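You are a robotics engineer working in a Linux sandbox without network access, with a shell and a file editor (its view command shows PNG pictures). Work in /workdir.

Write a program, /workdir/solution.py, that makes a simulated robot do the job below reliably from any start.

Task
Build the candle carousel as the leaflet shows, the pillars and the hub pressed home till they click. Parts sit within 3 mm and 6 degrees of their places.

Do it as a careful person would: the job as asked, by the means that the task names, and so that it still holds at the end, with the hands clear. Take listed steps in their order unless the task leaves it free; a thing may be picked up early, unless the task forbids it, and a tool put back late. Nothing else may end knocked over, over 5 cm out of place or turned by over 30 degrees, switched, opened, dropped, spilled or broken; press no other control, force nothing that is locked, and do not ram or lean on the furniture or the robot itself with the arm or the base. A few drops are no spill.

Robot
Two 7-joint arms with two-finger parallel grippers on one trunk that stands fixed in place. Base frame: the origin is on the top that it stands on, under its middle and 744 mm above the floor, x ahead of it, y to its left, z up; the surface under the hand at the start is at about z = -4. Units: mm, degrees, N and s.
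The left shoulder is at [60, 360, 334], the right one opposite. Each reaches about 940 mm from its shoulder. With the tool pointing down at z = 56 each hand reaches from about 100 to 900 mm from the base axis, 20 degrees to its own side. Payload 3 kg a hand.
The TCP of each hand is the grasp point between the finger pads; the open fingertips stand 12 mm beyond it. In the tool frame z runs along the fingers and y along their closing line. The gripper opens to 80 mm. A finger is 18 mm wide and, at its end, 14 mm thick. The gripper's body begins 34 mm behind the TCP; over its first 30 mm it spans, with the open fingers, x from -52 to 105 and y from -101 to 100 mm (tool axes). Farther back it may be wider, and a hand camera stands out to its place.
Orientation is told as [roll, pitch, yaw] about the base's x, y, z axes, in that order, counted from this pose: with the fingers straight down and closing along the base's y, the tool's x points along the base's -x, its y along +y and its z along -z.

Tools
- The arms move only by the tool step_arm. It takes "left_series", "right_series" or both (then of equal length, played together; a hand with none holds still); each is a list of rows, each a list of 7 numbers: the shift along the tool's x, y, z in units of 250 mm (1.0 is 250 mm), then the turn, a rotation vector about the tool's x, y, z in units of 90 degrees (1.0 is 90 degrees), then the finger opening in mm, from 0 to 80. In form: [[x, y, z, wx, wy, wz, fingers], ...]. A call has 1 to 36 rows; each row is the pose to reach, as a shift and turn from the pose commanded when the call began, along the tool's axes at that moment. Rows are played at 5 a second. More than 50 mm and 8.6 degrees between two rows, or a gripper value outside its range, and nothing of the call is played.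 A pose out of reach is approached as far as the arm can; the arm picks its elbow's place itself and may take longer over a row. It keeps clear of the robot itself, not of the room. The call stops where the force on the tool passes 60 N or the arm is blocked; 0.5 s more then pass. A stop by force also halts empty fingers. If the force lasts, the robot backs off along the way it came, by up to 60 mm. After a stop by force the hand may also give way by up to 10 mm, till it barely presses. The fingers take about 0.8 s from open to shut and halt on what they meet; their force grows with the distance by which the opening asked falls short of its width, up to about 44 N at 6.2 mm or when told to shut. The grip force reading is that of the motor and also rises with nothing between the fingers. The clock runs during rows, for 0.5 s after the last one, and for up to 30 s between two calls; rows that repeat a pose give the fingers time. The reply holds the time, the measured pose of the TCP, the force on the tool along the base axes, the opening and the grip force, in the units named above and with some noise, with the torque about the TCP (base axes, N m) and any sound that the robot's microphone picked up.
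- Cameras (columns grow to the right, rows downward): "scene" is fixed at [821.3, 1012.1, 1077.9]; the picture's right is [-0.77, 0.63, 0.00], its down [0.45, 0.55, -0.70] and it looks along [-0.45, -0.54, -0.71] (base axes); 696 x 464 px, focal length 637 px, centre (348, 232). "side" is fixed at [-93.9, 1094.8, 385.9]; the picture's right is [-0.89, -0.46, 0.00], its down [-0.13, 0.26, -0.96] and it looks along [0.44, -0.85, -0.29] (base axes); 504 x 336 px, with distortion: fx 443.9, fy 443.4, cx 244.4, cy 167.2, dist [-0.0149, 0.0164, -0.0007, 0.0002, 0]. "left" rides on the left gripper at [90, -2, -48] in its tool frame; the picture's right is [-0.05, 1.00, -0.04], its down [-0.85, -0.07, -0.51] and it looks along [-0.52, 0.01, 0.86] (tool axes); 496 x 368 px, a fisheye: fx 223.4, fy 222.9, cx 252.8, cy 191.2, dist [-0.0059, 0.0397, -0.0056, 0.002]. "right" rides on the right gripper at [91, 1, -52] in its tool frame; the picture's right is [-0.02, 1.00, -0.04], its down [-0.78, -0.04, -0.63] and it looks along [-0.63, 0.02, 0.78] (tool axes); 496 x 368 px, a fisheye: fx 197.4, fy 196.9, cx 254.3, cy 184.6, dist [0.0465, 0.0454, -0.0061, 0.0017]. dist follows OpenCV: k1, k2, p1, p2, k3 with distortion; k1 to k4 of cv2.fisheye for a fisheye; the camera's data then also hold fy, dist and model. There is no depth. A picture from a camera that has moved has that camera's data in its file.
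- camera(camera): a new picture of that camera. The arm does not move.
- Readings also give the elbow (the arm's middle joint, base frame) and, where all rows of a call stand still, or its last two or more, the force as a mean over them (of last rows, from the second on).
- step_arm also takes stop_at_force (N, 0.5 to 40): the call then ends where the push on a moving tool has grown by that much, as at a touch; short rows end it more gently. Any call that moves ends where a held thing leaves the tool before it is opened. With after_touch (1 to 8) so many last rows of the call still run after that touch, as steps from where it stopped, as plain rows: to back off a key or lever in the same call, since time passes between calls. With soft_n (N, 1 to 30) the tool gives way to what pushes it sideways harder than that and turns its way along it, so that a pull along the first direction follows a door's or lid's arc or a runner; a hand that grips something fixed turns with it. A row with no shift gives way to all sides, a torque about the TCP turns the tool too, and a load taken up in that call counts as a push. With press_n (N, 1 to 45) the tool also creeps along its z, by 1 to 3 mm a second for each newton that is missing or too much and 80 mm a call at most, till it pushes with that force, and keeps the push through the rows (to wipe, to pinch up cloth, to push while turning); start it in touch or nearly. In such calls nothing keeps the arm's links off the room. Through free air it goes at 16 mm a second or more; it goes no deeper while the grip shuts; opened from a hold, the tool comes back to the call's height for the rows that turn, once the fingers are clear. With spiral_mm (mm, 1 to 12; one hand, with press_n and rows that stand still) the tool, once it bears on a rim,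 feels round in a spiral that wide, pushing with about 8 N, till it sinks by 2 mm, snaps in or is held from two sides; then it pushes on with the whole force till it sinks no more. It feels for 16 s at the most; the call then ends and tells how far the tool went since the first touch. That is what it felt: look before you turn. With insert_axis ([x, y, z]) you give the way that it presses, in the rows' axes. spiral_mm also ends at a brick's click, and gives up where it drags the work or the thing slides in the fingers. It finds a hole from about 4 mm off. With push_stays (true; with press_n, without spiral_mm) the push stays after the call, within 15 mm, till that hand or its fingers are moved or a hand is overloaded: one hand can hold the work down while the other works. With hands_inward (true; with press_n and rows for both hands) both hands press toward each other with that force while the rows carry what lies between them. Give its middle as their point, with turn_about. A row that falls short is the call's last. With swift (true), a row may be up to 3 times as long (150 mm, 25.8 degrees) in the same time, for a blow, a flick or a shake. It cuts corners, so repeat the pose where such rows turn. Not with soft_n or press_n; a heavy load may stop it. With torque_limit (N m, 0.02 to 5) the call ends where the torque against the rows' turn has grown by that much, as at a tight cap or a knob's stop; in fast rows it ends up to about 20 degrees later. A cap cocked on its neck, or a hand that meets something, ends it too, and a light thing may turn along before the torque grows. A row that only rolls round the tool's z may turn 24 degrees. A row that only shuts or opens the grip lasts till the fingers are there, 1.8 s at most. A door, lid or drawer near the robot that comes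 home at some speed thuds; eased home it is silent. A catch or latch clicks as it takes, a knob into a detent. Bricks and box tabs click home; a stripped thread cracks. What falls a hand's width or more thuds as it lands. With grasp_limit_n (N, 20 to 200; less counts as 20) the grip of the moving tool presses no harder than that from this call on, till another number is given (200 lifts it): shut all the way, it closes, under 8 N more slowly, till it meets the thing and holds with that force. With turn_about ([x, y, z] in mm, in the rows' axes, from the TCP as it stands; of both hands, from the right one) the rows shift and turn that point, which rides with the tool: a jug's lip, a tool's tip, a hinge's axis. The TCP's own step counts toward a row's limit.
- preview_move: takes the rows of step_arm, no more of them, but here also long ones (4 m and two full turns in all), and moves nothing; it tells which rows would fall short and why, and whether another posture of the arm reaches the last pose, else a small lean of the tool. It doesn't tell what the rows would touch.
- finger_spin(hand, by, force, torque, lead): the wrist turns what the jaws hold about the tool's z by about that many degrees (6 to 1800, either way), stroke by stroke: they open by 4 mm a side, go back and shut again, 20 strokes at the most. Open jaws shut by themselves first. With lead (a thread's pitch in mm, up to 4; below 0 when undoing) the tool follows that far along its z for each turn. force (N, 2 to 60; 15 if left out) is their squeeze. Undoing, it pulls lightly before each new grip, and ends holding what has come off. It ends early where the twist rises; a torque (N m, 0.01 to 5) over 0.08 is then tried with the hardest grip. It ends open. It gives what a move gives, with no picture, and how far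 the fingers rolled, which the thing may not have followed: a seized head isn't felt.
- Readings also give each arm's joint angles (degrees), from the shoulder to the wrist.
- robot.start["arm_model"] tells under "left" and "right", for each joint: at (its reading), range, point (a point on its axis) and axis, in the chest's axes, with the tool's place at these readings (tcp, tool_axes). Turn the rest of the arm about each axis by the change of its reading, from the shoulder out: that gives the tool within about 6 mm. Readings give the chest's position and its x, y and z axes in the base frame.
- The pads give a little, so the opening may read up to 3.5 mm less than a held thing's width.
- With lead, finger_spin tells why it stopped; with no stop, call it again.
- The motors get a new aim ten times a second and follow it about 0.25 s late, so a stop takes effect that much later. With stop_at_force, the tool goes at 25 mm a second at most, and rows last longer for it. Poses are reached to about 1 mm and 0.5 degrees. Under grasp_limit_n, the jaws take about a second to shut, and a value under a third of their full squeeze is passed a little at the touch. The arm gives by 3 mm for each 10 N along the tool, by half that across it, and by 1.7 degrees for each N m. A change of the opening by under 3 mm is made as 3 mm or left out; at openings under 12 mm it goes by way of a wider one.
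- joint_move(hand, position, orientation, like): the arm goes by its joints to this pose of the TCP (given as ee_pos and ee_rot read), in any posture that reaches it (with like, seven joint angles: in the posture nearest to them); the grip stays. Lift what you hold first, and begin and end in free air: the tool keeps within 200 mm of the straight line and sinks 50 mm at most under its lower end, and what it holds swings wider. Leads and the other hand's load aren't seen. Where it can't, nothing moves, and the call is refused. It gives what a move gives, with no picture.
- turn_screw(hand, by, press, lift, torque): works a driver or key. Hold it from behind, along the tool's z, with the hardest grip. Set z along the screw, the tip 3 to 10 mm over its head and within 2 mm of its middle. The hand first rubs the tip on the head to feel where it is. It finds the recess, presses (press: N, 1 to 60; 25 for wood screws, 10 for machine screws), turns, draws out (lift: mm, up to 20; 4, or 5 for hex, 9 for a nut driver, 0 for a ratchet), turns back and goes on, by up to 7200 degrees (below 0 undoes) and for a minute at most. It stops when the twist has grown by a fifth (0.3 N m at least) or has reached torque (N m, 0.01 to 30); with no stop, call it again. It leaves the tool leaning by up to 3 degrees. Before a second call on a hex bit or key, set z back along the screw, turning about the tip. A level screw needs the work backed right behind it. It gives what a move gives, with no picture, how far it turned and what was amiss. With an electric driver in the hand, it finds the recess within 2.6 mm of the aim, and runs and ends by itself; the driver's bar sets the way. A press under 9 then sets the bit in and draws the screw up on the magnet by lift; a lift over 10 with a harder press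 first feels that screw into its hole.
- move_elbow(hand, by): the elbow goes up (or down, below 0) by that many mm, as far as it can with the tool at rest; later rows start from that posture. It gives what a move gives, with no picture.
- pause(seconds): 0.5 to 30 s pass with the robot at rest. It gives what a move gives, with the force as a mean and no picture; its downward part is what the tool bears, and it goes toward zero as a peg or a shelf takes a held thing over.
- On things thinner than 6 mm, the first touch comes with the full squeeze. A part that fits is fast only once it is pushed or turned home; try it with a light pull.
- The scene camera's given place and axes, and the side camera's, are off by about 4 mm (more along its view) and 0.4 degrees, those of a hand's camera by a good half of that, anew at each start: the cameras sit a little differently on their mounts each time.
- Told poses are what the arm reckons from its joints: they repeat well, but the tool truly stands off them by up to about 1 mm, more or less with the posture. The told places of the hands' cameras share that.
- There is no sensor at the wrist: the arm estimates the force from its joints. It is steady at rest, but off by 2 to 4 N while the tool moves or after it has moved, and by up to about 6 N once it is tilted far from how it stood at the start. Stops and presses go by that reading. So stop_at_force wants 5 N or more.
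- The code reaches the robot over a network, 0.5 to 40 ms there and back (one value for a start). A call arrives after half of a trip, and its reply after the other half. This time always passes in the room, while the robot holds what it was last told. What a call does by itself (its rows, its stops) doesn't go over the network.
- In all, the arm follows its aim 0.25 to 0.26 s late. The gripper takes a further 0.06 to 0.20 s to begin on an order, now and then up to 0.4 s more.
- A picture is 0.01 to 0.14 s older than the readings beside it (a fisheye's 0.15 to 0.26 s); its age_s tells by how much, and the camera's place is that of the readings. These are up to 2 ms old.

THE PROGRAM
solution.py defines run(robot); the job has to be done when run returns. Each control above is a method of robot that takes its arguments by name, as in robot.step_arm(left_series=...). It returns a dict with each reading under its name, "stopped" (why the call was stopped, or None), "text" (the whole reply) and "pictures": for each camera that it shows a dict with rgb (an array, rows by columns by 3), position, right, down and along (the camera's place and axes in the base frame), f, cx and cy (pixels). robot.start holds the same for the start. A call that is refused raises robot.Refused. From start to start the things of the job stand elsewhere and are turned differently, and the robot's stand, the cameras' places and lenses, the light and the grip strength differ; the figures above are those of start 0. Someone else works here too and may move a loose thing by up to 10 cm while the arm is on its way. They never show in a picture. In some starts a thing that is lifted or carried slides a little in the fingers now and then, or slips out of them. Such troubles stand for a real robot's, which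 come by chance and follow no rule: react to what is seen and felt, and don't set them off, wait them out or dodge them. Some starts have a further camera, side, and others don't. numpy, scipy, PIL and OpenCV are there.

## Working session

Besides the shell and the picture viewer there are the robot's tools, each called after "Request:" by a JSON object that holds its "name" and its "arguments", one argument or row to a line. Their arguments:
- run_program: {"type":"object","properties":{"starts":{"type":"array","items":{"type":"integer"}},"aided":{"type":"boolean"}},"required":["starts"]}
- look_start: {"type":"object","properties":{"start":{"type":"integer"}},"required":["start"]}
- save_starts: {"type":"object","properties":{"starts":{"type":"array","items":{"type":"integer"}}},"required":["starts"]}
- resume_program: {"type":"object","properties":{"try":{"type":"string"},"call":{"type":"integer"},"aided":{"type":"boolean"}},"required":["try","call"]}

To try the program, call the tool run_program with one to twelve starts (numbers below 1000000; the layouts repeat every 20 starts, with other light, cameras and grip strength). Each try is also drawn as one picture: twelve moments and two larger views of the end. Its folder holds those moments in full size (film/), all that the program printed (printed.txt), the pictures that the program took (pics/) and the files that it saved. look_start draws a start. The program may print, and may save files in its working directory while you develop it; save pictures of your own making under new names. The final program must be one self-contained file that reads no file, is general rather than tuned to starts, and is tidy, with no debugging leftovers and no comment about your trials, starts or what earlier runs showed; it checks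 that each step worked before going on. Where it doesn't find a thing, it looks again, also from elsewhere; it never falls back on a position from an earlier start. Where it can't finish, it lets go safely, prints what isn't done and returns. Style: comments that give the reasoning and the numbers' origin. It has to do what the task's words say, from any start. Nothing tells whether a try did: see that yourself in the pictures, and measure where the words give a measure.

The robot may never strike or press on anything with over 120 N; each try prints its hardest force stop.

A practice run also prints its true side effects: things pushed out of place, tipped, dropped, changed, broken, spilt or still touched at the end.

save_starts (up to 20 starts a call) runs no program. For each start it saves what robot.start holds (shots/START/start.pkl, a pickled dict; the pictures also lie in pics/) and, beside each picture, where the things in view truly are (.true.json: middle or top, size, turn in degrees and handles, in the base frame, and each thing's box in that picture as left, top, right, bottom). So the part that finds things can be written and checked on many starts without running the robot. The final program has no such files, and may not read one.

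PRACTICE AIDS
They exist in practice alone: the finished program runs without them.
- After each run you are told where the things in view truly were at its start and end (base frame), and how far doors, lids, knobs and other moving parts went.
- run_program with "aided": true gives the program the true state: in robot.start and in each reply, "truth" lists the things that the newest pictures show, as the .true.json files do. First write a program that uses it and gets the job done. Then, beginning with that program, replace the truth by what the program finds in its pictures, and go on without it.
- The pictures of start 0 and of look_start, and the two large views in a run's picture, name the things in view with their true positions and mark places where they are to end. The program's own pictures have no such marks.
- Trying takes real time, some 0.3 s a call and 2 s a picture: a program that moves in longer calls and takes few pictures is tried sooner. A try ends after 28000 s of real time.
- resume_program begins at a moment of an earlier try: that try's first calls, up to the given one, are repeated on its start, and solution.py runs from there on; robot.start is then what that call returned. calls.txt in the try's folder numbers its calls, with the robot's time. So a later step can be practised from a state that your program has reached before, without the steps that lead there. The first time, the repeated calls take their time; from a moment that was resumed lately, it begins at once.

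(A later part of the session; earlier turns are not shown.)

```bash
cd /workdir && for r in runs/04[6-9]_* runs/05[01]_*; do grep -H "fallen': True} \[(" $r/printed.txt | sed 's/runs.//; s/.printed.txt//' | cut -c1-130 | awk -F'search' '!s[substr($2,1,5)]++' ; done | head -70
```

```text
048_start60:[205 292s]   search tree {'fallen': True} [('[319.  479.5  15.5] lean 105.3 yaw -16.5', 0.8)] 0.5s
048_start60:[331 508s]   search candle {'fallen': True} [('[331.7 595.3   6.8] lean 86.9 yaw 17.9', 0.95)] 0.6s
048_start60:[1021 1271s]   search vane {'fallen': True} [('[ 565.9 -210.3   24.3] lean 169.8 yaw -117.0', 0.97)] 1.7s
048_start61:[255 346s]   search toadstool {'fallen': True} [('[329.  450.7   0.6] lean 2.4 yaw 167.0', 0.81)] 3.0s
048_start61:[1000 1192s]   search vane {'fallen': True} [('[574.9 -47.8  19.8] lean 113.4 yaw -134.4', 0.78)] 2.6s
048_start62:[292 403s]   search tree {'fallen': True} [('[376.1 231.6  16.1] lean 87.5 yaw -6.4', 0.9)] 0.4s
048_start62:[505 660s]   search pillar {'fallen': True} [('[420.4 112.1  24.2] lean 93.6 yaw -2.6', 0.84)] 0.5s
048_start63:[218 303s]   search toadstool {'fallen': True} [('[301.1 321.5   8.6] lean 80.8 yaw -36.1', 0.96)] 0.5s
048_start63:[855 1110s]   search vane {'fallen': True} [('[ 498.3 -409.6   26. ] lean 150.4 yaw -73.9', 0.96)] 1.9s
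048_start64:[276 378s]   search toadstool {'fallen': True} [('[375.  174.3   9.5] lean 82.6 yaw -36.4', 0.94)] 0.5s
048_start64:[493 736s]   search candle {'fallen': True} [('[460.6  87.9   9. ] lean 93.1 yaw 163.9', 0.96)] 0.4s
048_start65:[775 975s]   search hub {'fallen': True} [('[454.2 299.8  16.6] lean 69.0 yaw -114.4', 0.59)] 15.1s
048_start66:[321 445s]   search tree {'fallen': True} [('[366.3 222.4  13.9] lean 87.6 yaw 11.9', 0.86)] 0.4s
048_start66:[407 553s]   search candle {'fallen': True} [('[369.4 237.2   8.3] lean 90.9 yaw 55.3', 0.97)] 0.4s
048_start66:[1089 1310s]   search vane {'fallen': True} [('[ 560.  -429.7    6.7] lean 91.1 yaw -166.0', 0.96)] 1.8s
048_start68:[920 1062s]   search vane {'fallen': True} [('[ 465.9 -521.    28.1] lean 149.2 yaw -32.3', 0.98)] 1.9s
048_start70:[220 303s]   search tree {'fallen': True} [('[267.8 384.9  17.4] lean 109.3 yaw -86.4', 0.77)] 0.4s
048_start70:[295 432s]   search bell {'fallen': True} [('[371.1 274.9  14.5] lean 80.7 yaw -29.1', 0.89)] 0.4s
048_start70:[847 1196s]   search pillar {'fallen': True} [('[493.7 409.5  10.7] lean 89.8 yaw 101.7', 0.98)] 0.5s
048_start70:[1366 1733s]   search vane {'fallen': True} [('[ 504.2 -336.6   42.6] lean 169.0 yaw 36.7', 0.94)] 1.7s
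048_start71:[294 409s]   search tree {'fallen': True} [('[326.8  66.6  17.7] lean 0.5 yaw -58.2', 0.89)] 0.7s
048_start71:[812 1000s]   search vane {'fallen': True} [('[ 582.2 -267.6   26.2] lean 170.1 yaw -42.4', 0.97)] 1.8s
050_start65:[738 909s]   search hub {'fallen': True} [('[ 338.3 -279.1   26.1] lean 90.5 yaw -148.3', 0.92)] 0.8s
051_start82:[429 553s]   search pillar {'fallen': True} [('[437.9 270.5  16.6] lean 90.9 yaw -165.0', 0.94)] 0.6s
```

```bash
cd /workdir && python3 - <<'E'
import sys; sys.path.insert(0,'dev')
from ed import sub
sub('src/g_world.py','''    def is_gone(self, thing, view):''','''    def clutter(self, views, centre):
        """Points on the racks, rests and rims around centre: where all views show brown, or the edge of a tray."""
        steps, points = np.arange(-130, 131, 2.5), []
        for height in (RIM_TOP - 2, RACK_TOP - 4):
            cells = (grid(steps, steps, [height]) + (*centre[:2], self.table)).reshape(len(steps), -1, 3)
            looks = []
            for view in nearest(views, centre, 4):
                pixels = view.pixels(cells)
                covers = [(view.hand, view.tool), *view.load, *self.solids(self.all("tray"))]
                bare = view.shows(pixels) & np.all([np.isinf(view.cast(*cover, cells)[0]) for cover in covers], axis=0)
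                tint = View.sample(view.tint, pixels)
                looks.append(ndimage.binary_erosion(bare) & [bare, *(likeness(tint, PAINT[paint]) > 0.5
                                                                     for paint in ("brown", "tray", "white"))])
            seen, brown, green, grey = np.sum(looks, axis=0)
            table = ndimage.binary_opening(grey > 0, iterations=2)
            rim = (green == seen) & ndimage.binary_dilation(table, iterations=2)
            points.append(cells[(seen > 0) & (ndimage.binary_opening(brown == seen) | (rim & (height < RIM_TOP)))])
        return np.vstack(points)

    def is_gone(self, thing, view):''')
E
cat > dev/t90.py <<'E'
from views import views
import cv2,time,re,sys
ims=[]
cases=[('051_start82',429),('048_start60',205),('048_start61',1000),('048_start62',505),('048_start63',855),('048_start66',407),('048_start70',220),('048_start70',847),('048_start70',1366),('048_start68',920),('048_start64',276),('050_start65',738)]
for run,n in cases:
    import pickle
    S=pickle.load(open(f'/workdir/runs/{run}/snaps.pkl','rb')); k=min(k for k in S if k>=n)
    G,b,V=views(run,k); np=G['np']; w=b.world
    ns=[m for m in sorted(V) if m<=n][-2:]
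    line=[l for l in open(f'/workdir/runs/{run}/printed.txt') if l.startswith(f'[{n} ') and 'fallen' in l][0]; kind=line.split('search ')[1].split()[0]
    p=np.array(re.search(r"\('\[(.*?)\]",line).group(1).split(),float)
    th=min(w.all(kind),key=lambda t:np.linalg.norm(t.pose[:3,3]-p))
    t=time.process_time(); C=w.clutter([V[m] for m in ns],th.middle); print(run,ns,len(C),round(time.process_time()-t,2),th.middle.round(),round(w.table,1))
    v=V[ns[-1]]; st=np.arange(-130,130,0.7); cells=(G['grid'](st,st,[14])+(*th.middle[:2],w.table)).reshape(len(st),-1,3)
    im=G['View'].sample(v.rgb,v.pixels(cells)); im=(255*np.clip(im/np.percentile(im,99.5),0,1)**0.8).astype(np.uint8)[:,:,::-1].copy()
    for c in C:
        q=(c[:2]-th.middle[:2]+130)/0.7; hi=c[2]-w.table>18; cv2.circle(im,(int(q[1])+int(hi),int(q[0])+int(hi)),0,(255,255,0) if hi else (255,0,255),-1)
    ims.append(im)
cv2.imwrite('/workdir/v/a.png',np.vstack([np.hstack(ims[i:i+4]) for i in range(0,12,4)]))
E
rm -f v/a.png; cd dev && python3 t90.py
```

```text
051_start82 [426, 429] 7989 0.08 [415. 353.  15.] -1.5
048_start60 [202, 205] 8660 0.08 [335. 502.   8.] -2.6
048_start61 [996, 1000] 42 0.08 [559. -83.  45.] -2.7
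048_start62 [502, 505] 4787 0.09 [422. 197.  19.] -1.3
048_start63 [852, 855] 2947 0.08 [ 502. -452.   12.] -5.6
048_start66 [404, 407] 6122 0.09 [399. 218.   8.] -3.7
048_start70 [217, 220] 3015 0.08 [242. 377.   8.] 0.4
048_start70 [844, 847] 6082 0.08 [412. 392.  11.] 0.4
048_start70 [1363, 1366] 3333 0.08 [ 536. -315.   20.] 0.4
048_start68 [917, 920] 5692 0.08 [ 499. -552.   14.] -5.7
048_start64 [273, 276] 5313 0.08 [362. 157.  12.] -2.2
050_start65 [733, 738] 7704 0.08 [ 348. -295.   26.] -5.2
```

View /workdir/v/a.png

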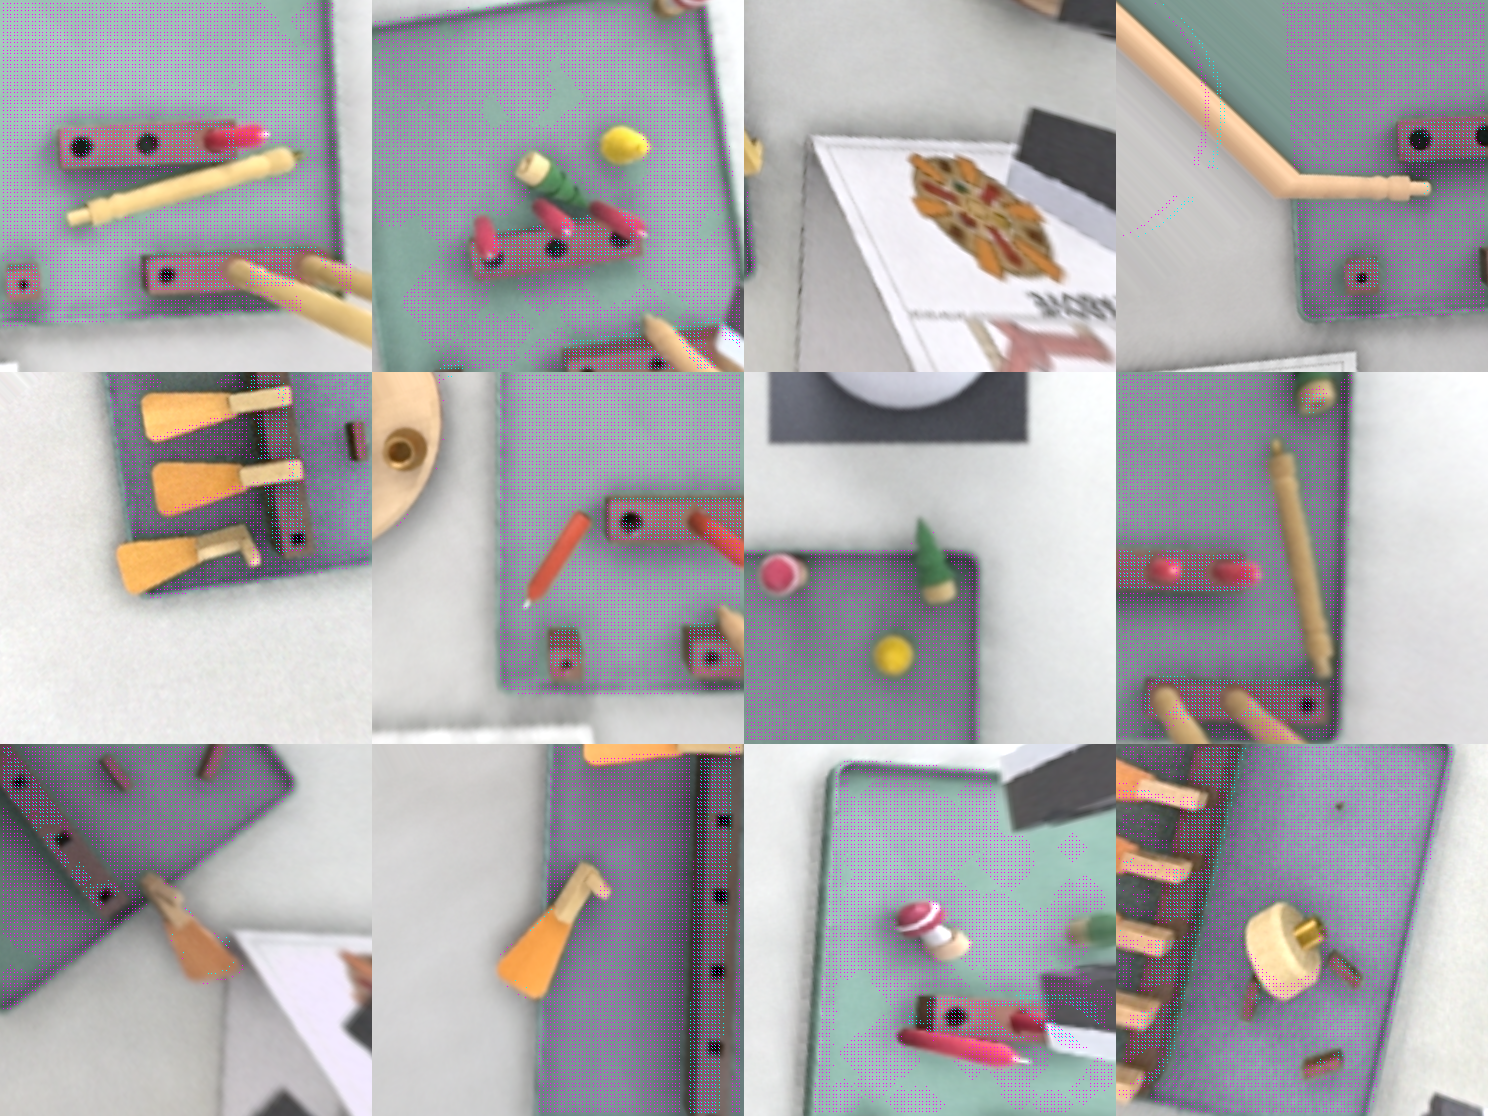

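```bash
cd /workdir && python3 - <<'E'
import sys; sys.path.insert(0,'dev')
from ed import sub,span
span('src/g_world.py','''    def clutter(self''','''    def is_gone(self''','''    def clutter(self, views, centre):
        """Points on the racks, rests and rims around centre: where all views show brown, or a tray's green ends."""
        steps, points = np.arange(-130, 131, 2.5), []
        for height in (RIM_TOP - 2, RACK_TOP - 4):
            cells = (grid(steps, steps, [height]) + (*centre[:2], self.table)).reshape(len(steps), -1, 3)
            counts = np.zeros((3, *cells.shape[:2]))
            for view in nearest(views, centre, 4):
                pixels = view.pixels(cells)
                covers = [(view.hand, view.tool), *view.load, *self.solids(self.all("tray"))]
                bare = view.shows(pixels) & np.all([np.isinf(view.cast(*cover, cells)[0]) for cover in covers], axis=0)
                painted = [likeness(View.sample(view.tint, pixels), PAINT[paint]) > 0.3 for paint in ("brown", "tray")]
                counts += ndimage.binary_erosion(bare) & [bare, *painted]
            seen, brown, green = counts
            table = ndimage.binary_opening((seen > 0) & (brown + green == 0), iterations=3)
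            rim = (green == seen) & ndimage.binary_dilation(table, iterations=4) & (height < RIM_TOP)
            points.append(cells[(seen > 0) & (rim | (brown == seen))])
        return np.vstack(points)

''')
E
rm -f v/a.png; cd dev && sed -i "s/('048_start61',1000)/('048_start66',1089)/" t90.py && python3 t90.py
```

```text
051_start82 [426, 429] 2380 0.09 [415. 353.  15.] -1.5
048_start60 [202, 205] 1720 0.08 [335. 502.   8.] -2.6
048_start66 [1086, 1089] 1718 0.07 [ 515. -423.   12.] -3.7
048_start62 [502, 505] 1342 0.08 [422. 197.  19.] -1.3
048_start63 [852, 855] 1108 0.08 [ 502. -452.   12.] -5.6
048_start66 [404, 407] 1819 0.08 [399. 218.   8.] -3.7
048_start70 [217, 220] 313 0.07 [242. 377.   8.] 0.4
048_start70 [844, 847] 1773 0.08 [412. 392.  11.] 0.4
048_start70 [1363, 1366] 1175 0.07 [ 536. -315.   20.] 0.4
048_start68 [917, 920] 2068 0.07 [ 499. -552.   14.] -5.7
048_start64 [273, 276] 946 0.08 [362. 157.  12.] -2.2
050_start65 [733, 738] 2351 0.08 [ 348. -295.   26.] -5.2
```

View /workdir/v/a.png

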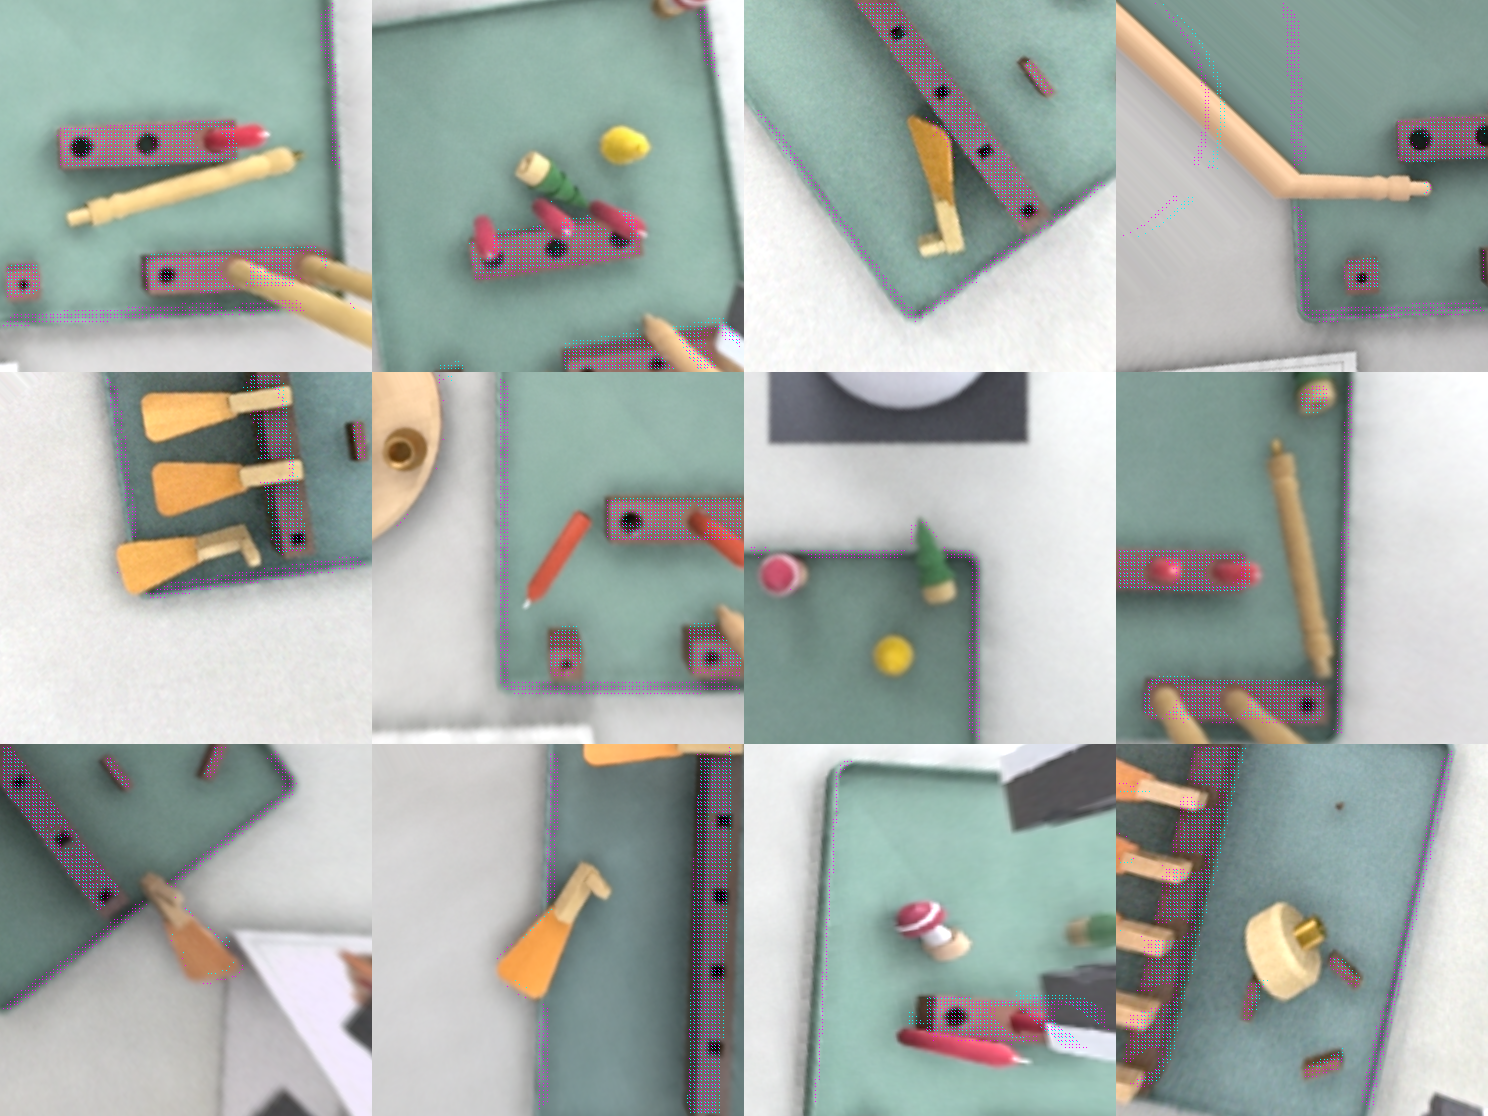

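```bash
cd /workdir && python3 - <<'E'
import sys; sys.path.insert(0,'dev')
from ed import sub,span
sub('src/g_world.py','ndimage.binary_dilation(table, iterations=4)','ndimage.binary_dilation(table, iterations=3)')
sub('src/g_world.py','''        self.doubts = 0  # how often it was taken for gone and found in its place
''','''        self.doubts = 0  # how often it was taken for gone and found in its place
        self.clutter = np.zeros((0, 3))  # points on the low things around it, once it has left its own place
''')
sub('src/j_survey.py','''            thing.pose, thing.lost = T, False
''','''            thing.pose, thing.lost = T, False
            thing.clutter = world.clutter(views, thing.middle)
''')
sub('src/i_plan.py','''                stand.cost += 2 * max(3 - room, 0)
''','''                x, y, z = apply(inverse(stand.tool), thing.clutter).T  # a few of these points may be stray
                hits = (np.abs(x) < 11) & (np.abs(y) < grip.opening / 2 + 16) & (z < 11)
                stand.cost += 2 * max(3 - room, 0) + min(4 * hits.sum(), 55 + hits.sum() / 10)
''')
sub('src/i_plan.py','for z in (95, 60)]','for z in (95, 60, 120, 24)]')
sub('dev/hooks.py',"[(t.shape,dict(scale=1)) for t in w.things]","[(t.shape,dict(scale=1)) for t in w.things]+[(t,dict(clutter=np.zeros((0,3)))) for t in w.things]")
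import pickle
for r in ('051_start82','048_start70','048_start61'): print(r,sorted(pickle.load(open(f'runs/{r}/snaps.pkl','rb'))))
E
cat dev/x_drop.py; grep -n "clutter\|Thing(" dev/kinsim.py | head
```

```text
051_start82 [121, 138, 157, 176, 193, 206, 240, 257, 274, 289, 307, 320, 337, 355, 379, 394, 414, 429, 445, 468, 486, 509, 526, 553, 570, 584, 599, 614, 629, 643, 657, 671, 686, 700, 715, 730, 744, 758, 772]
048_start70 [62, 79, 96, 114, 132, 148, 185, 212, 220, 235, 251, 268, 283, 295, 321, 346, 361, 378, 392, 412, 436, 452, 481, 502, 520, 534, 549, 563, 577, 592, 606, 620, 635, 649, 664, 679, 694, 709, 726, 734, 753, 768, 779, 793, 817, 836, 847, 861, 887, 905, 929, 946, 969, 986, 1007, 1023, 1036, 1057, 1081, 1097, 1110, 1145, 1160, 1171, 1182, 1216, 1234, 1268, 1286, 1318, 1338, 1354, 1366, 1382, 1405, 1420, 1442, 1458, 1488, 1504, 1518, 1539, 1553, 1567, 1583, 1601, 1613, 1625, 1637, 1647, 1659, 1669, 1685, 1702, 1715, 1740, 1757, 1770, 1787, 1801, 1818, 1825]
048_start61 [63, 80, 100, 116, 136, 152, 185, 202, 221, 237, 255, 269, 290, 306, 326, 344, 365, 383, 406, 424, 436, 456, 478, 498, 522, 539, 563, 578, 599, 616, 628, 642, 677, 697, 730, 748, 771, 789, 818, 839, 855, 883, 898, 923, 941, 969, 986, 1000, 1008, 1025, 1041, 1056, 1071, 1088, 1105, 1121, 1144, 1158, 1182, 1215, 1234, 1260, 1289, 1296]

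# forced slip, for practice: DROPS maps a hash of the start to (kind, calls after the pick)
_st={'left':None}
@wrapm(Builder,'pick')
def _(old,s,stand,grip):
    r=old(s,stand,grip)
    if _st['left'] is None and stand.subject.kind==DROP[0]: _st.update(left=DROP[1],arm=stand.arm)
    return r
@wrapm(Arm,'call')
def _(old,s,control,**k):
    if _st['left'] is not None and s is _st['arm']:
        _st['left']-=1
        if _st['left']==-1 and s.held:
            D('!! FORCED DROP',s.held.kind,s.pose[:3,3].round()); row=lambda w:[[0,0,0,0,0,0,w]]
            REC.step_arm(**{s.name+'_series':row(s.width+7)*3}); REC.step_arm(**{s.name+'_series':row(0)*2})
    return old(s,control,**k)
```

```bash
cd /workdir && grep -n "clutter" src/*.py | cut -c1-150 && python3 dev/build.py resume=051_start82:414 stop=crown
```

```text
src/g_world.py:31:        self.clutter = np.zeros((0, 3))  # points on the low things around it, once it has left its own place
src/g_world.py:253:    def clutter(self, views, centre):
src/i_plan.py:77:            clutter = arm.world.table + (RACK_TOP if loose else RIM_TOP)
src/i_plan.py:78:            gap = min(arm.gap(self.hand, self.tool, balls), body[:, 2].min() - clutter)
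src/i_plan.py:175:                x, y, z = apply(inverse(stand.tool), thing.clutter).T  # a few of these points may be stray
src/j_survey.py:139:            thing.clutter = world.clutter(views, thing.middle)
2596 lines
```

Request:
{"name": "resume_program", "arguments": {
  "try": "051_start82",
  "call": 414
}}

```text
start 82: the program ran to its end; ended at 849 s after 277 calls; force stops 0; side effects: the hand isn't clear of cc pillar2; picture: runs/052_start82/film.png
truly, at the start (base frame, mm): carousel base middle [368.0, 30.0, 20.0], turned -81.0 degrees; spindle middle [478.0, 236.0, 106.0], turned -87.0 degrees; carousel disc middle [292.0, 244.0, 19.0], turned -8.0 degrees; fir tree middle [250.0, 397.0, 33.0], turned -27.0 degrees; toadstool middle [241.0, 318.0, 26.0], turned 119.0 degrees; wooden bell middle [299.0, 367.0, 27.0], turned 170.0 degrees; three-armed crown middle [471.0, -229.0, 25.0], turned -90.0 degrees; vane middle [290.0, -355.0, 27.0], turned -90.0 degrees; vane middle [338.0, -354.0, 27.0], turned -90.0 degrees; vane middle [386.0, -354.0, 27.0], turned -90.0 degrees; vane middle [433.0, -354.0, 27.0], turned -90.0 degrees; vane middle [481.0, -354.0, 27.0], turned -90.0 degrees; vane middle [529.0, -353.0, 27.0], turned -90.0 degrees; small red candle middle [383.0, 371.0, 38.0], turned -171.0 degrees; small red candle middle [361.0, 337.0, 38.0], turned 164.0 degrees; small red candle middle [388.0, 280.0, 38.0], turned 102.0 degrees
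truly, at the end (base frame, mm): carousel base middle [368.0, 30.0, 20.0], turned -81.0 degrees; spindle middle [369.0, 34.0, 122.0], turned -119.0 degrees; carousel disc middle [368.0, 32.0, 64.0], turned -80.0 degrees; fir tree middle [336.0, 27.0, 84.0], turned -167.0 degrees; toadstool middle [390.0, 7.0, 77.0], turned 165.0 degrees; wooden bell middle [380.0, 64.0, 76.0], turned -168.0 degrees; three-armed crown middle [471.0, -229.0, 25.0], turned -90.0 degrees; vane middle [290.0, -355.0, 27.0], turned -90.0 degrees; vane middle [338.0, -354.0, 27.0], turned -90.0 degrees; vane middle [386.0, -354.0, 27.0], turned -90.0 degrees; vane middle [433.0, -354.0, 27.0], turned -90.0 degrees; vane middle [481.0, -354.0, 27.0], turned -90.0 degrees; vane middle [529.0, -353.0, 27.0], turned -90.0 degrees; small red candle middle [396.0, 102.0, 54.0], turned -43.0 degrees; small red candle middle [293.0, 18.0, 54.0], turned 49.0 degrees; small red candle middle [416.0, -29.0, 54.0], turned 100.0 degrees
```

```bash
cd /workdir && dev/pp.sh 052_start82 553 700 200
```

```text
[556 678s] check pillar agr 0.94 n 114 in seat [ 0.4 -0.2 0.3] lean 0.4 yaw 48.0 
[556 678s] PICK pillar left [432. 293. 23.] yaw -74 tilt -10 cost 24.6 q [ 13. 8. -2. 156. 37. 21. -98.] cpu 10
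[562 686s] sight pillar agr 0.99 n 205 d [ 1.1 -0.8 -5.2] rot [ 1.1 0.3 -0.1] 
[565 689s] feel miss [ 0.3 -0.6 9.8] dF [ 1.2 0.1 -0.2]
[566 690s] !! pillar: the fingers touched something on their way down
[573 699s] search pillar {} [] 0.5s
[573 699s] PICK pillar left [431. 293. 21.] yaw 105 tilt 2 cost 28.9 q [ 14. 9. -3. 156. 14. 22. 103.] cpu 12
[576 704s] sight pillar agr 0.98 n 123 d [ 1.2 1.8 -4.9] rot [1.3 0.4 0.4] 
[579 708s] feel miss [ 0.5 -0.3 10.4] dF [ 0.9 -1.2 2. ]
[580 709s] !! pillar: the fingers touched something on their way down
[588 721s] search pillar {} [] 0.7s
[588 721s] PICK pillar left [431. 294. 21.] yaw -75 tilt -2 cost 38.6 q [ 12. 9. -1. 156. 14. 21. -77.] cpu 16
[591 730s] sight pillar agr 0.95 n 213 d [ 2.1 -0.5 -9.3] rot [3.1 0.8 0.4] 
[594 733s] feel miss [ 0.7 0.1 14. ] dF [0.9 0.3 0.3]
[595 734s] !! pillar: the fingers touched something on their way down
[602 742s] search pillar {} [] 0.7s
[602 742s] PICK pillar left [433. 293. 16.] yaw -48 tilt -0 cost 0.3 q [ 10. 9. 0. 159. 0. 12. -38.] cpu 20
[606 751s] sight pillar agr 0.96 n 273 d [ 2.1 1.2 -6. ] rot [2.5 0.7 0.6] 
[609 755s] feel miss [ 0.3 -0.6 5.6] dF [-0.3 0.2 -0.8]
[612 757s] sight pillar agr 0.91 n 593 d [-0.3 -0.3 1.7] rot [-0.3 -0.1 0. ] 
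[619 764s] !! pillar: the fingers shut to 15.0 mm
[626 771s] search pillar {} [] 0.7s
[626 771s] PICK pillar left [432. 296. 19.] yaw 133 tilt -9 cost 1.2 q [ 7. 9. 3. 155. -26. 23. -192.] cpu 23
[631 783s] sight pillar agr 0.96 n 110 d [-0.4 1.5 -0.5] rot [ 0.1 0.1 -0.1] 
[633 786s] feel miss [ 0.5 -0.4 0.4] dF [-0.3 1.2 0.2]
[635 787s] sight pillar agr 0.97 n 169 d [ 0. -0.4 0.4] rot [-0. -0. -0.1] 
[641 793s] width 15.0 exp 15.8
[645 798s] held pillar agr 0.87 n 43 tcp [-0.1 -0.5 -0.3] rot [ 0.1 -0.1 0.3] foot [-0.1 -0.3 -0.2] w 14.7 
[645 798s] PICK pillar right [400. -96. 471.] yaw 18 tilt -9 cost 0.0 q [ 18. -41. -11. 134. 43. 79. -8.] cpu 24
[651 806s] sight pillar agr 0.84 n 84 d [ 0.4 -2. -0.2] rot [-0.2 -0.1 -0.2] 
[653 811s] feel miss [-0.3 0.2 -0.1] dF [-0.1 -0.4 0.3]
[655 812s] sight pillar agr 0.85 n 220 d [-0.2 0.3 -0.7] rot [-0.3 0.1 0.1] 
[662 820s] width 16.4 exp 15.3
[664 825s] PLACE pillar right [323. 85. 163.] yaw 93 tilt 0 cost 0.3 q [ 59. 5. 0. 133. -0. 42. -33.] cpu 25
[668 830s] held pillar agr 0.96 n 131 tcp [-0. 0.5 0.1] rot [0.1 0.1 0. ] foot [0.3 0.2 0.1] w 16.4 
[674 834s] held pillar agr 0.97 n 131 tcp [ 0. -0. -0.] rot [-0. -0. -0.] foot [-0.1 0.1 -0. ] w 16.4 
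[680 841s] feel miss [ 0.5 -0.3 2.9] dF [-1.1 0. 1.4]
[686 845s] >> step_arm None ['heard: snap']
[687 846s] press [(0.0, -1), (-0.1, 6), (-0.1, 12), (-0.2, 18), (-0.3, 24), (-0.3, 31), (-1.5, 35), (-1.5, 2)] [-0.2 1.4 -1.5] [0.2 1.7 1.8]
[691 849s] check pillar agr 0.88 n 100 in seat [0.2 0.1 0.2] lean 0.1 yaw -12.0 
[691 849s] STOPPED
 
```

```bash
cd /workdir && python3 - <<'E'
import sys; sys.path.insert(0,'dev')
from ed import sub,span
sub('src/i_plan.py','''                x, y, z = apply(inverse(stand.tool), thing.clutter).T  # a few of these points may be stray
                hits = (np.abs(x) < 11) & (np.abs(y) < grip.opening / 2 + 16) & (z < 11)
                stand.cost += 2 * max(3 - room, 0) + min(4 * hits.sum(), 55 + hits.sum() / 10)
''','''                # Where the fingers stand and shut, with 2 mm to spare. A point may be stray, so none forbids a grasp.
                x, y, z = apply(inverse(stand.tool), thing.clutter).T
                hits = np.sum((abs(x) < 11) & (abs(y) > grip.width / 2) & (abs(y) < grip.opening / 2 + 17) & (z < 14))
                stand.cost += 2 * max(3 - room, 0) + min(8 * hits, 55 + hits / 5)
''')
sub('src/i_plan.py','16.5, 34, UPENDED)','16.5, 28, UPENDED)')
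sub('src/i_plan.py','14, 30, UPENDED)','14, 26, UPENDED)')
sub('src/i_plan.py','6, 24, UPENDED)','6, 20, UPENDED)')
sub('src/i_plan.py','width + 14, ())','width + 12, ())')
E
python3 dev/build.py resume=051_start82:414 stop=crown
```

```text
2597 lines
```

Request:
{"name": "resume_program", "arguments": {
  "try": "051_start82",
  "call": 414
}}

```text
start 82: the program ran to its end; ended at 749 s after 206 calls; force stops 0; side effects: the hand isn't clear of cc pillar2; picture: runs/053_start82/film.png
truly, at the start (base frame, mm): carousel base middle [368.0, 30.0, 20.0], turned -81.0 degrees; spindle middle [478.0, 236.0, 106.0], turned -87.0 degrees; carousel disc middle [292.0, 244.0, 19.0], turned -8.0 degrees; fir tree middle [250.0, 397.0, 33.0], turned -27.0 degrees; toadstool middle [241.0, 318.0, 26.0], turned 119.0 degrees; wooden bell middle [299.0, 367.0, 27.0], turned 170.0 degrees; three-armed crown middle [471.0, -229.0, 25.0], turned -90.0 degrees; vane middle [290.0, -355.0, 27.0], turned -90.0 degrees; vane middle [338.0, -354.0, 27.0], turned -90.0 degrees; vane middle [386.0, -354.0, 27.0], turned -90.0 degrees; vane middle [433.0, -354.0, 27.0], turned -90.0 degrees; vane middle [481.0, -354.0, 27.0], turned -90.0 degrees; vane middle [529.0, -353.0, 27.0], turned -90.0 degrees; small red candle middle [383.0, 371.0, 38.0], turned -171.0 degrees; small red candle middle [361.0, 337.0, 38.0], turned 164.0 degrees; small red candle middle [388.0, 280.0, 38.0], turned 102.0 degrees
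truly, at the end (base frame, mm): carousel base middle [368.0, 30.0, 20.0], turned -80.0 degrees; spindle middle [369.0, 34.0, 122.0], turned -118.0 degrees; carousel disc middle [368.0, 32.0, 64.0], turned -80.0 degrees; fir tree middle [336.0, 27.0, 84.0], turned -167.0 degrees; toadstool middle [390.0, 7.0, 77.0], turned 165.0 degrees; wooden bell middle [379.0, 64.0, 76.0], turned -168.0 degrees; three-armed crown middle [471.0, -229.0, 25.0], turned -90.0 degrees; vane middle [290.0, -355.0, 27.0], turned -90.0 degrees; vane middle [338.0, -354.0, 27.0], turned -90.0 degrees; vane middle [386.0, -354.0, 27.0], turned -90.0 degrees; vane middle [433.0, -354.0, 27.0], turned -90.0 degrees; vane middle [481.0, -354.0, 27.0], turned -90.0 degrees; vane middle [529.0, -353.0, 27.0], turned -90.0 degrees; small red candle middle [395.0, 102.0, 54.0], turned -42.0 degrees; small red candle middle [293.0, 18.0, 54.0], turned 50.0 degrees; small red candle middle [417.0, -28.0, 54.0], turned 100.0 degrees
```

```bash
cd /workdir && dev/pp.sh 053_start82 553 700 200
```

```text
[556 677s] check pillar agr 0.94 n 114 in seat [ 0.4 -0.2 0.2] lean 0.4 yaw 48.0 
[556 677s] PICK pillar left [432. 293. 17.] yaw -74 tilt 9 cost 24.5 q [ 8. 9. 1. 157. -30. 18. -37.] cpu 10
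[562 685s] sight pillar agr 0.96 n 239 d [ 0.9 -0.3 -4.2] rot [2.3 0.6 0.1] 
[565 689s] feel miss [0.6 0.1 3.8] dF [-0.2 0.1 5.4]
[568 690s] sight pillar agr 0.95 n 535 d [-0.1 0. 1.9] rot [-0.6 -0.2 -0.1] 
[571 694s] width 14.7 exp 15.8
[577 702s] held pillar agr 0.89 n 251 tcp [-0. 0.5 -0.7] rot [-0.1 -0.3 0.3] foot [-0.1 0.3 -0.9] w 14.7 
[577 702s] PICK pillar right [400. -96. 469.] yaw 10 tilt -5 cost 0.0 q [ 18. -40. -11. 134. 44. 80. -3.] cpu 11
[583 709s] sight pillar agr 0.90 n 299 d [-0.2 -0. -2.1] rot [-0.1 -0.1 -0.2] 
[585 715s] feel miss [ 0.7 -0.1 0.4] dF [ 1. -1.9 2.1]
[587 716s] sight pillar agr 0.88 n 433 d [ 0.1 -0.7 0.6] rot [0.1 0. 0. ] 
[591 721s] width 16.1 exp 15.3
[593 726s] PLACE pillar right [323. 86. 163.] yaw 94 tilt 0 cost 0.3 q [ 59. 5. -0. 133. 0. 42. -35.] cpu 11
[597 731s] held pillar agr 0.98 n 132 tcp [-0.8 -0. -0.3] rot [-0.2 0.2 -0. ] foot [-0.4 0.5 -0.3] w 16.1 
[603 735s] held pillar agr 0.97 n 132 tcp [-0. -0. 0.] rot [-0.1 -0. -0. ] foot [-0.1 0.2 0. ] w 16.1 
[609 741s] feel miss [-0.2 0.4 2.6] dF [ 2. -1. -1.5]
[615 746s] >> step_arm None ['heard: snap']
[616 746s] press [(0.0, 0), (-0.1, 6), (-0.1, 12), (-0.2, 18), (-0.2, 24), (-0.2, 30), (-1.0, 35), (-1.0, 4)] [ 0.4 0.5 -1. ] [-1.7 0.6 3.5]
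[620 749s] check pillar agr 0.88 n 101 in seat [-0.1 -0.3 0.1] lean 0.1 yaw -12.0 
[620 749s] STOPPED
 
```

```bash
cd /workdir && python3 dev/build.py && df -h /workdir | tail -1 && cat dev/sum.sh
```

```text
2597 lines
/dev/vda        252G   16G   66G  19% /
#!/bin/bash
# sum.sh NNN : problems of all runs of a batch
for d in $(ls -d /workdir/runs/$1_start* | sort -V); do echo "== $(basename $d)"; grep '!!\|RETURNED\|STOPPED\|Error\|Failed:\|heard' $d/printed.txt | grep -v "'heard: snap'" | sed 's/  */ /g' | cut -c1-${3:-140} | uniq -f2 | head -${2:-8}; done
```

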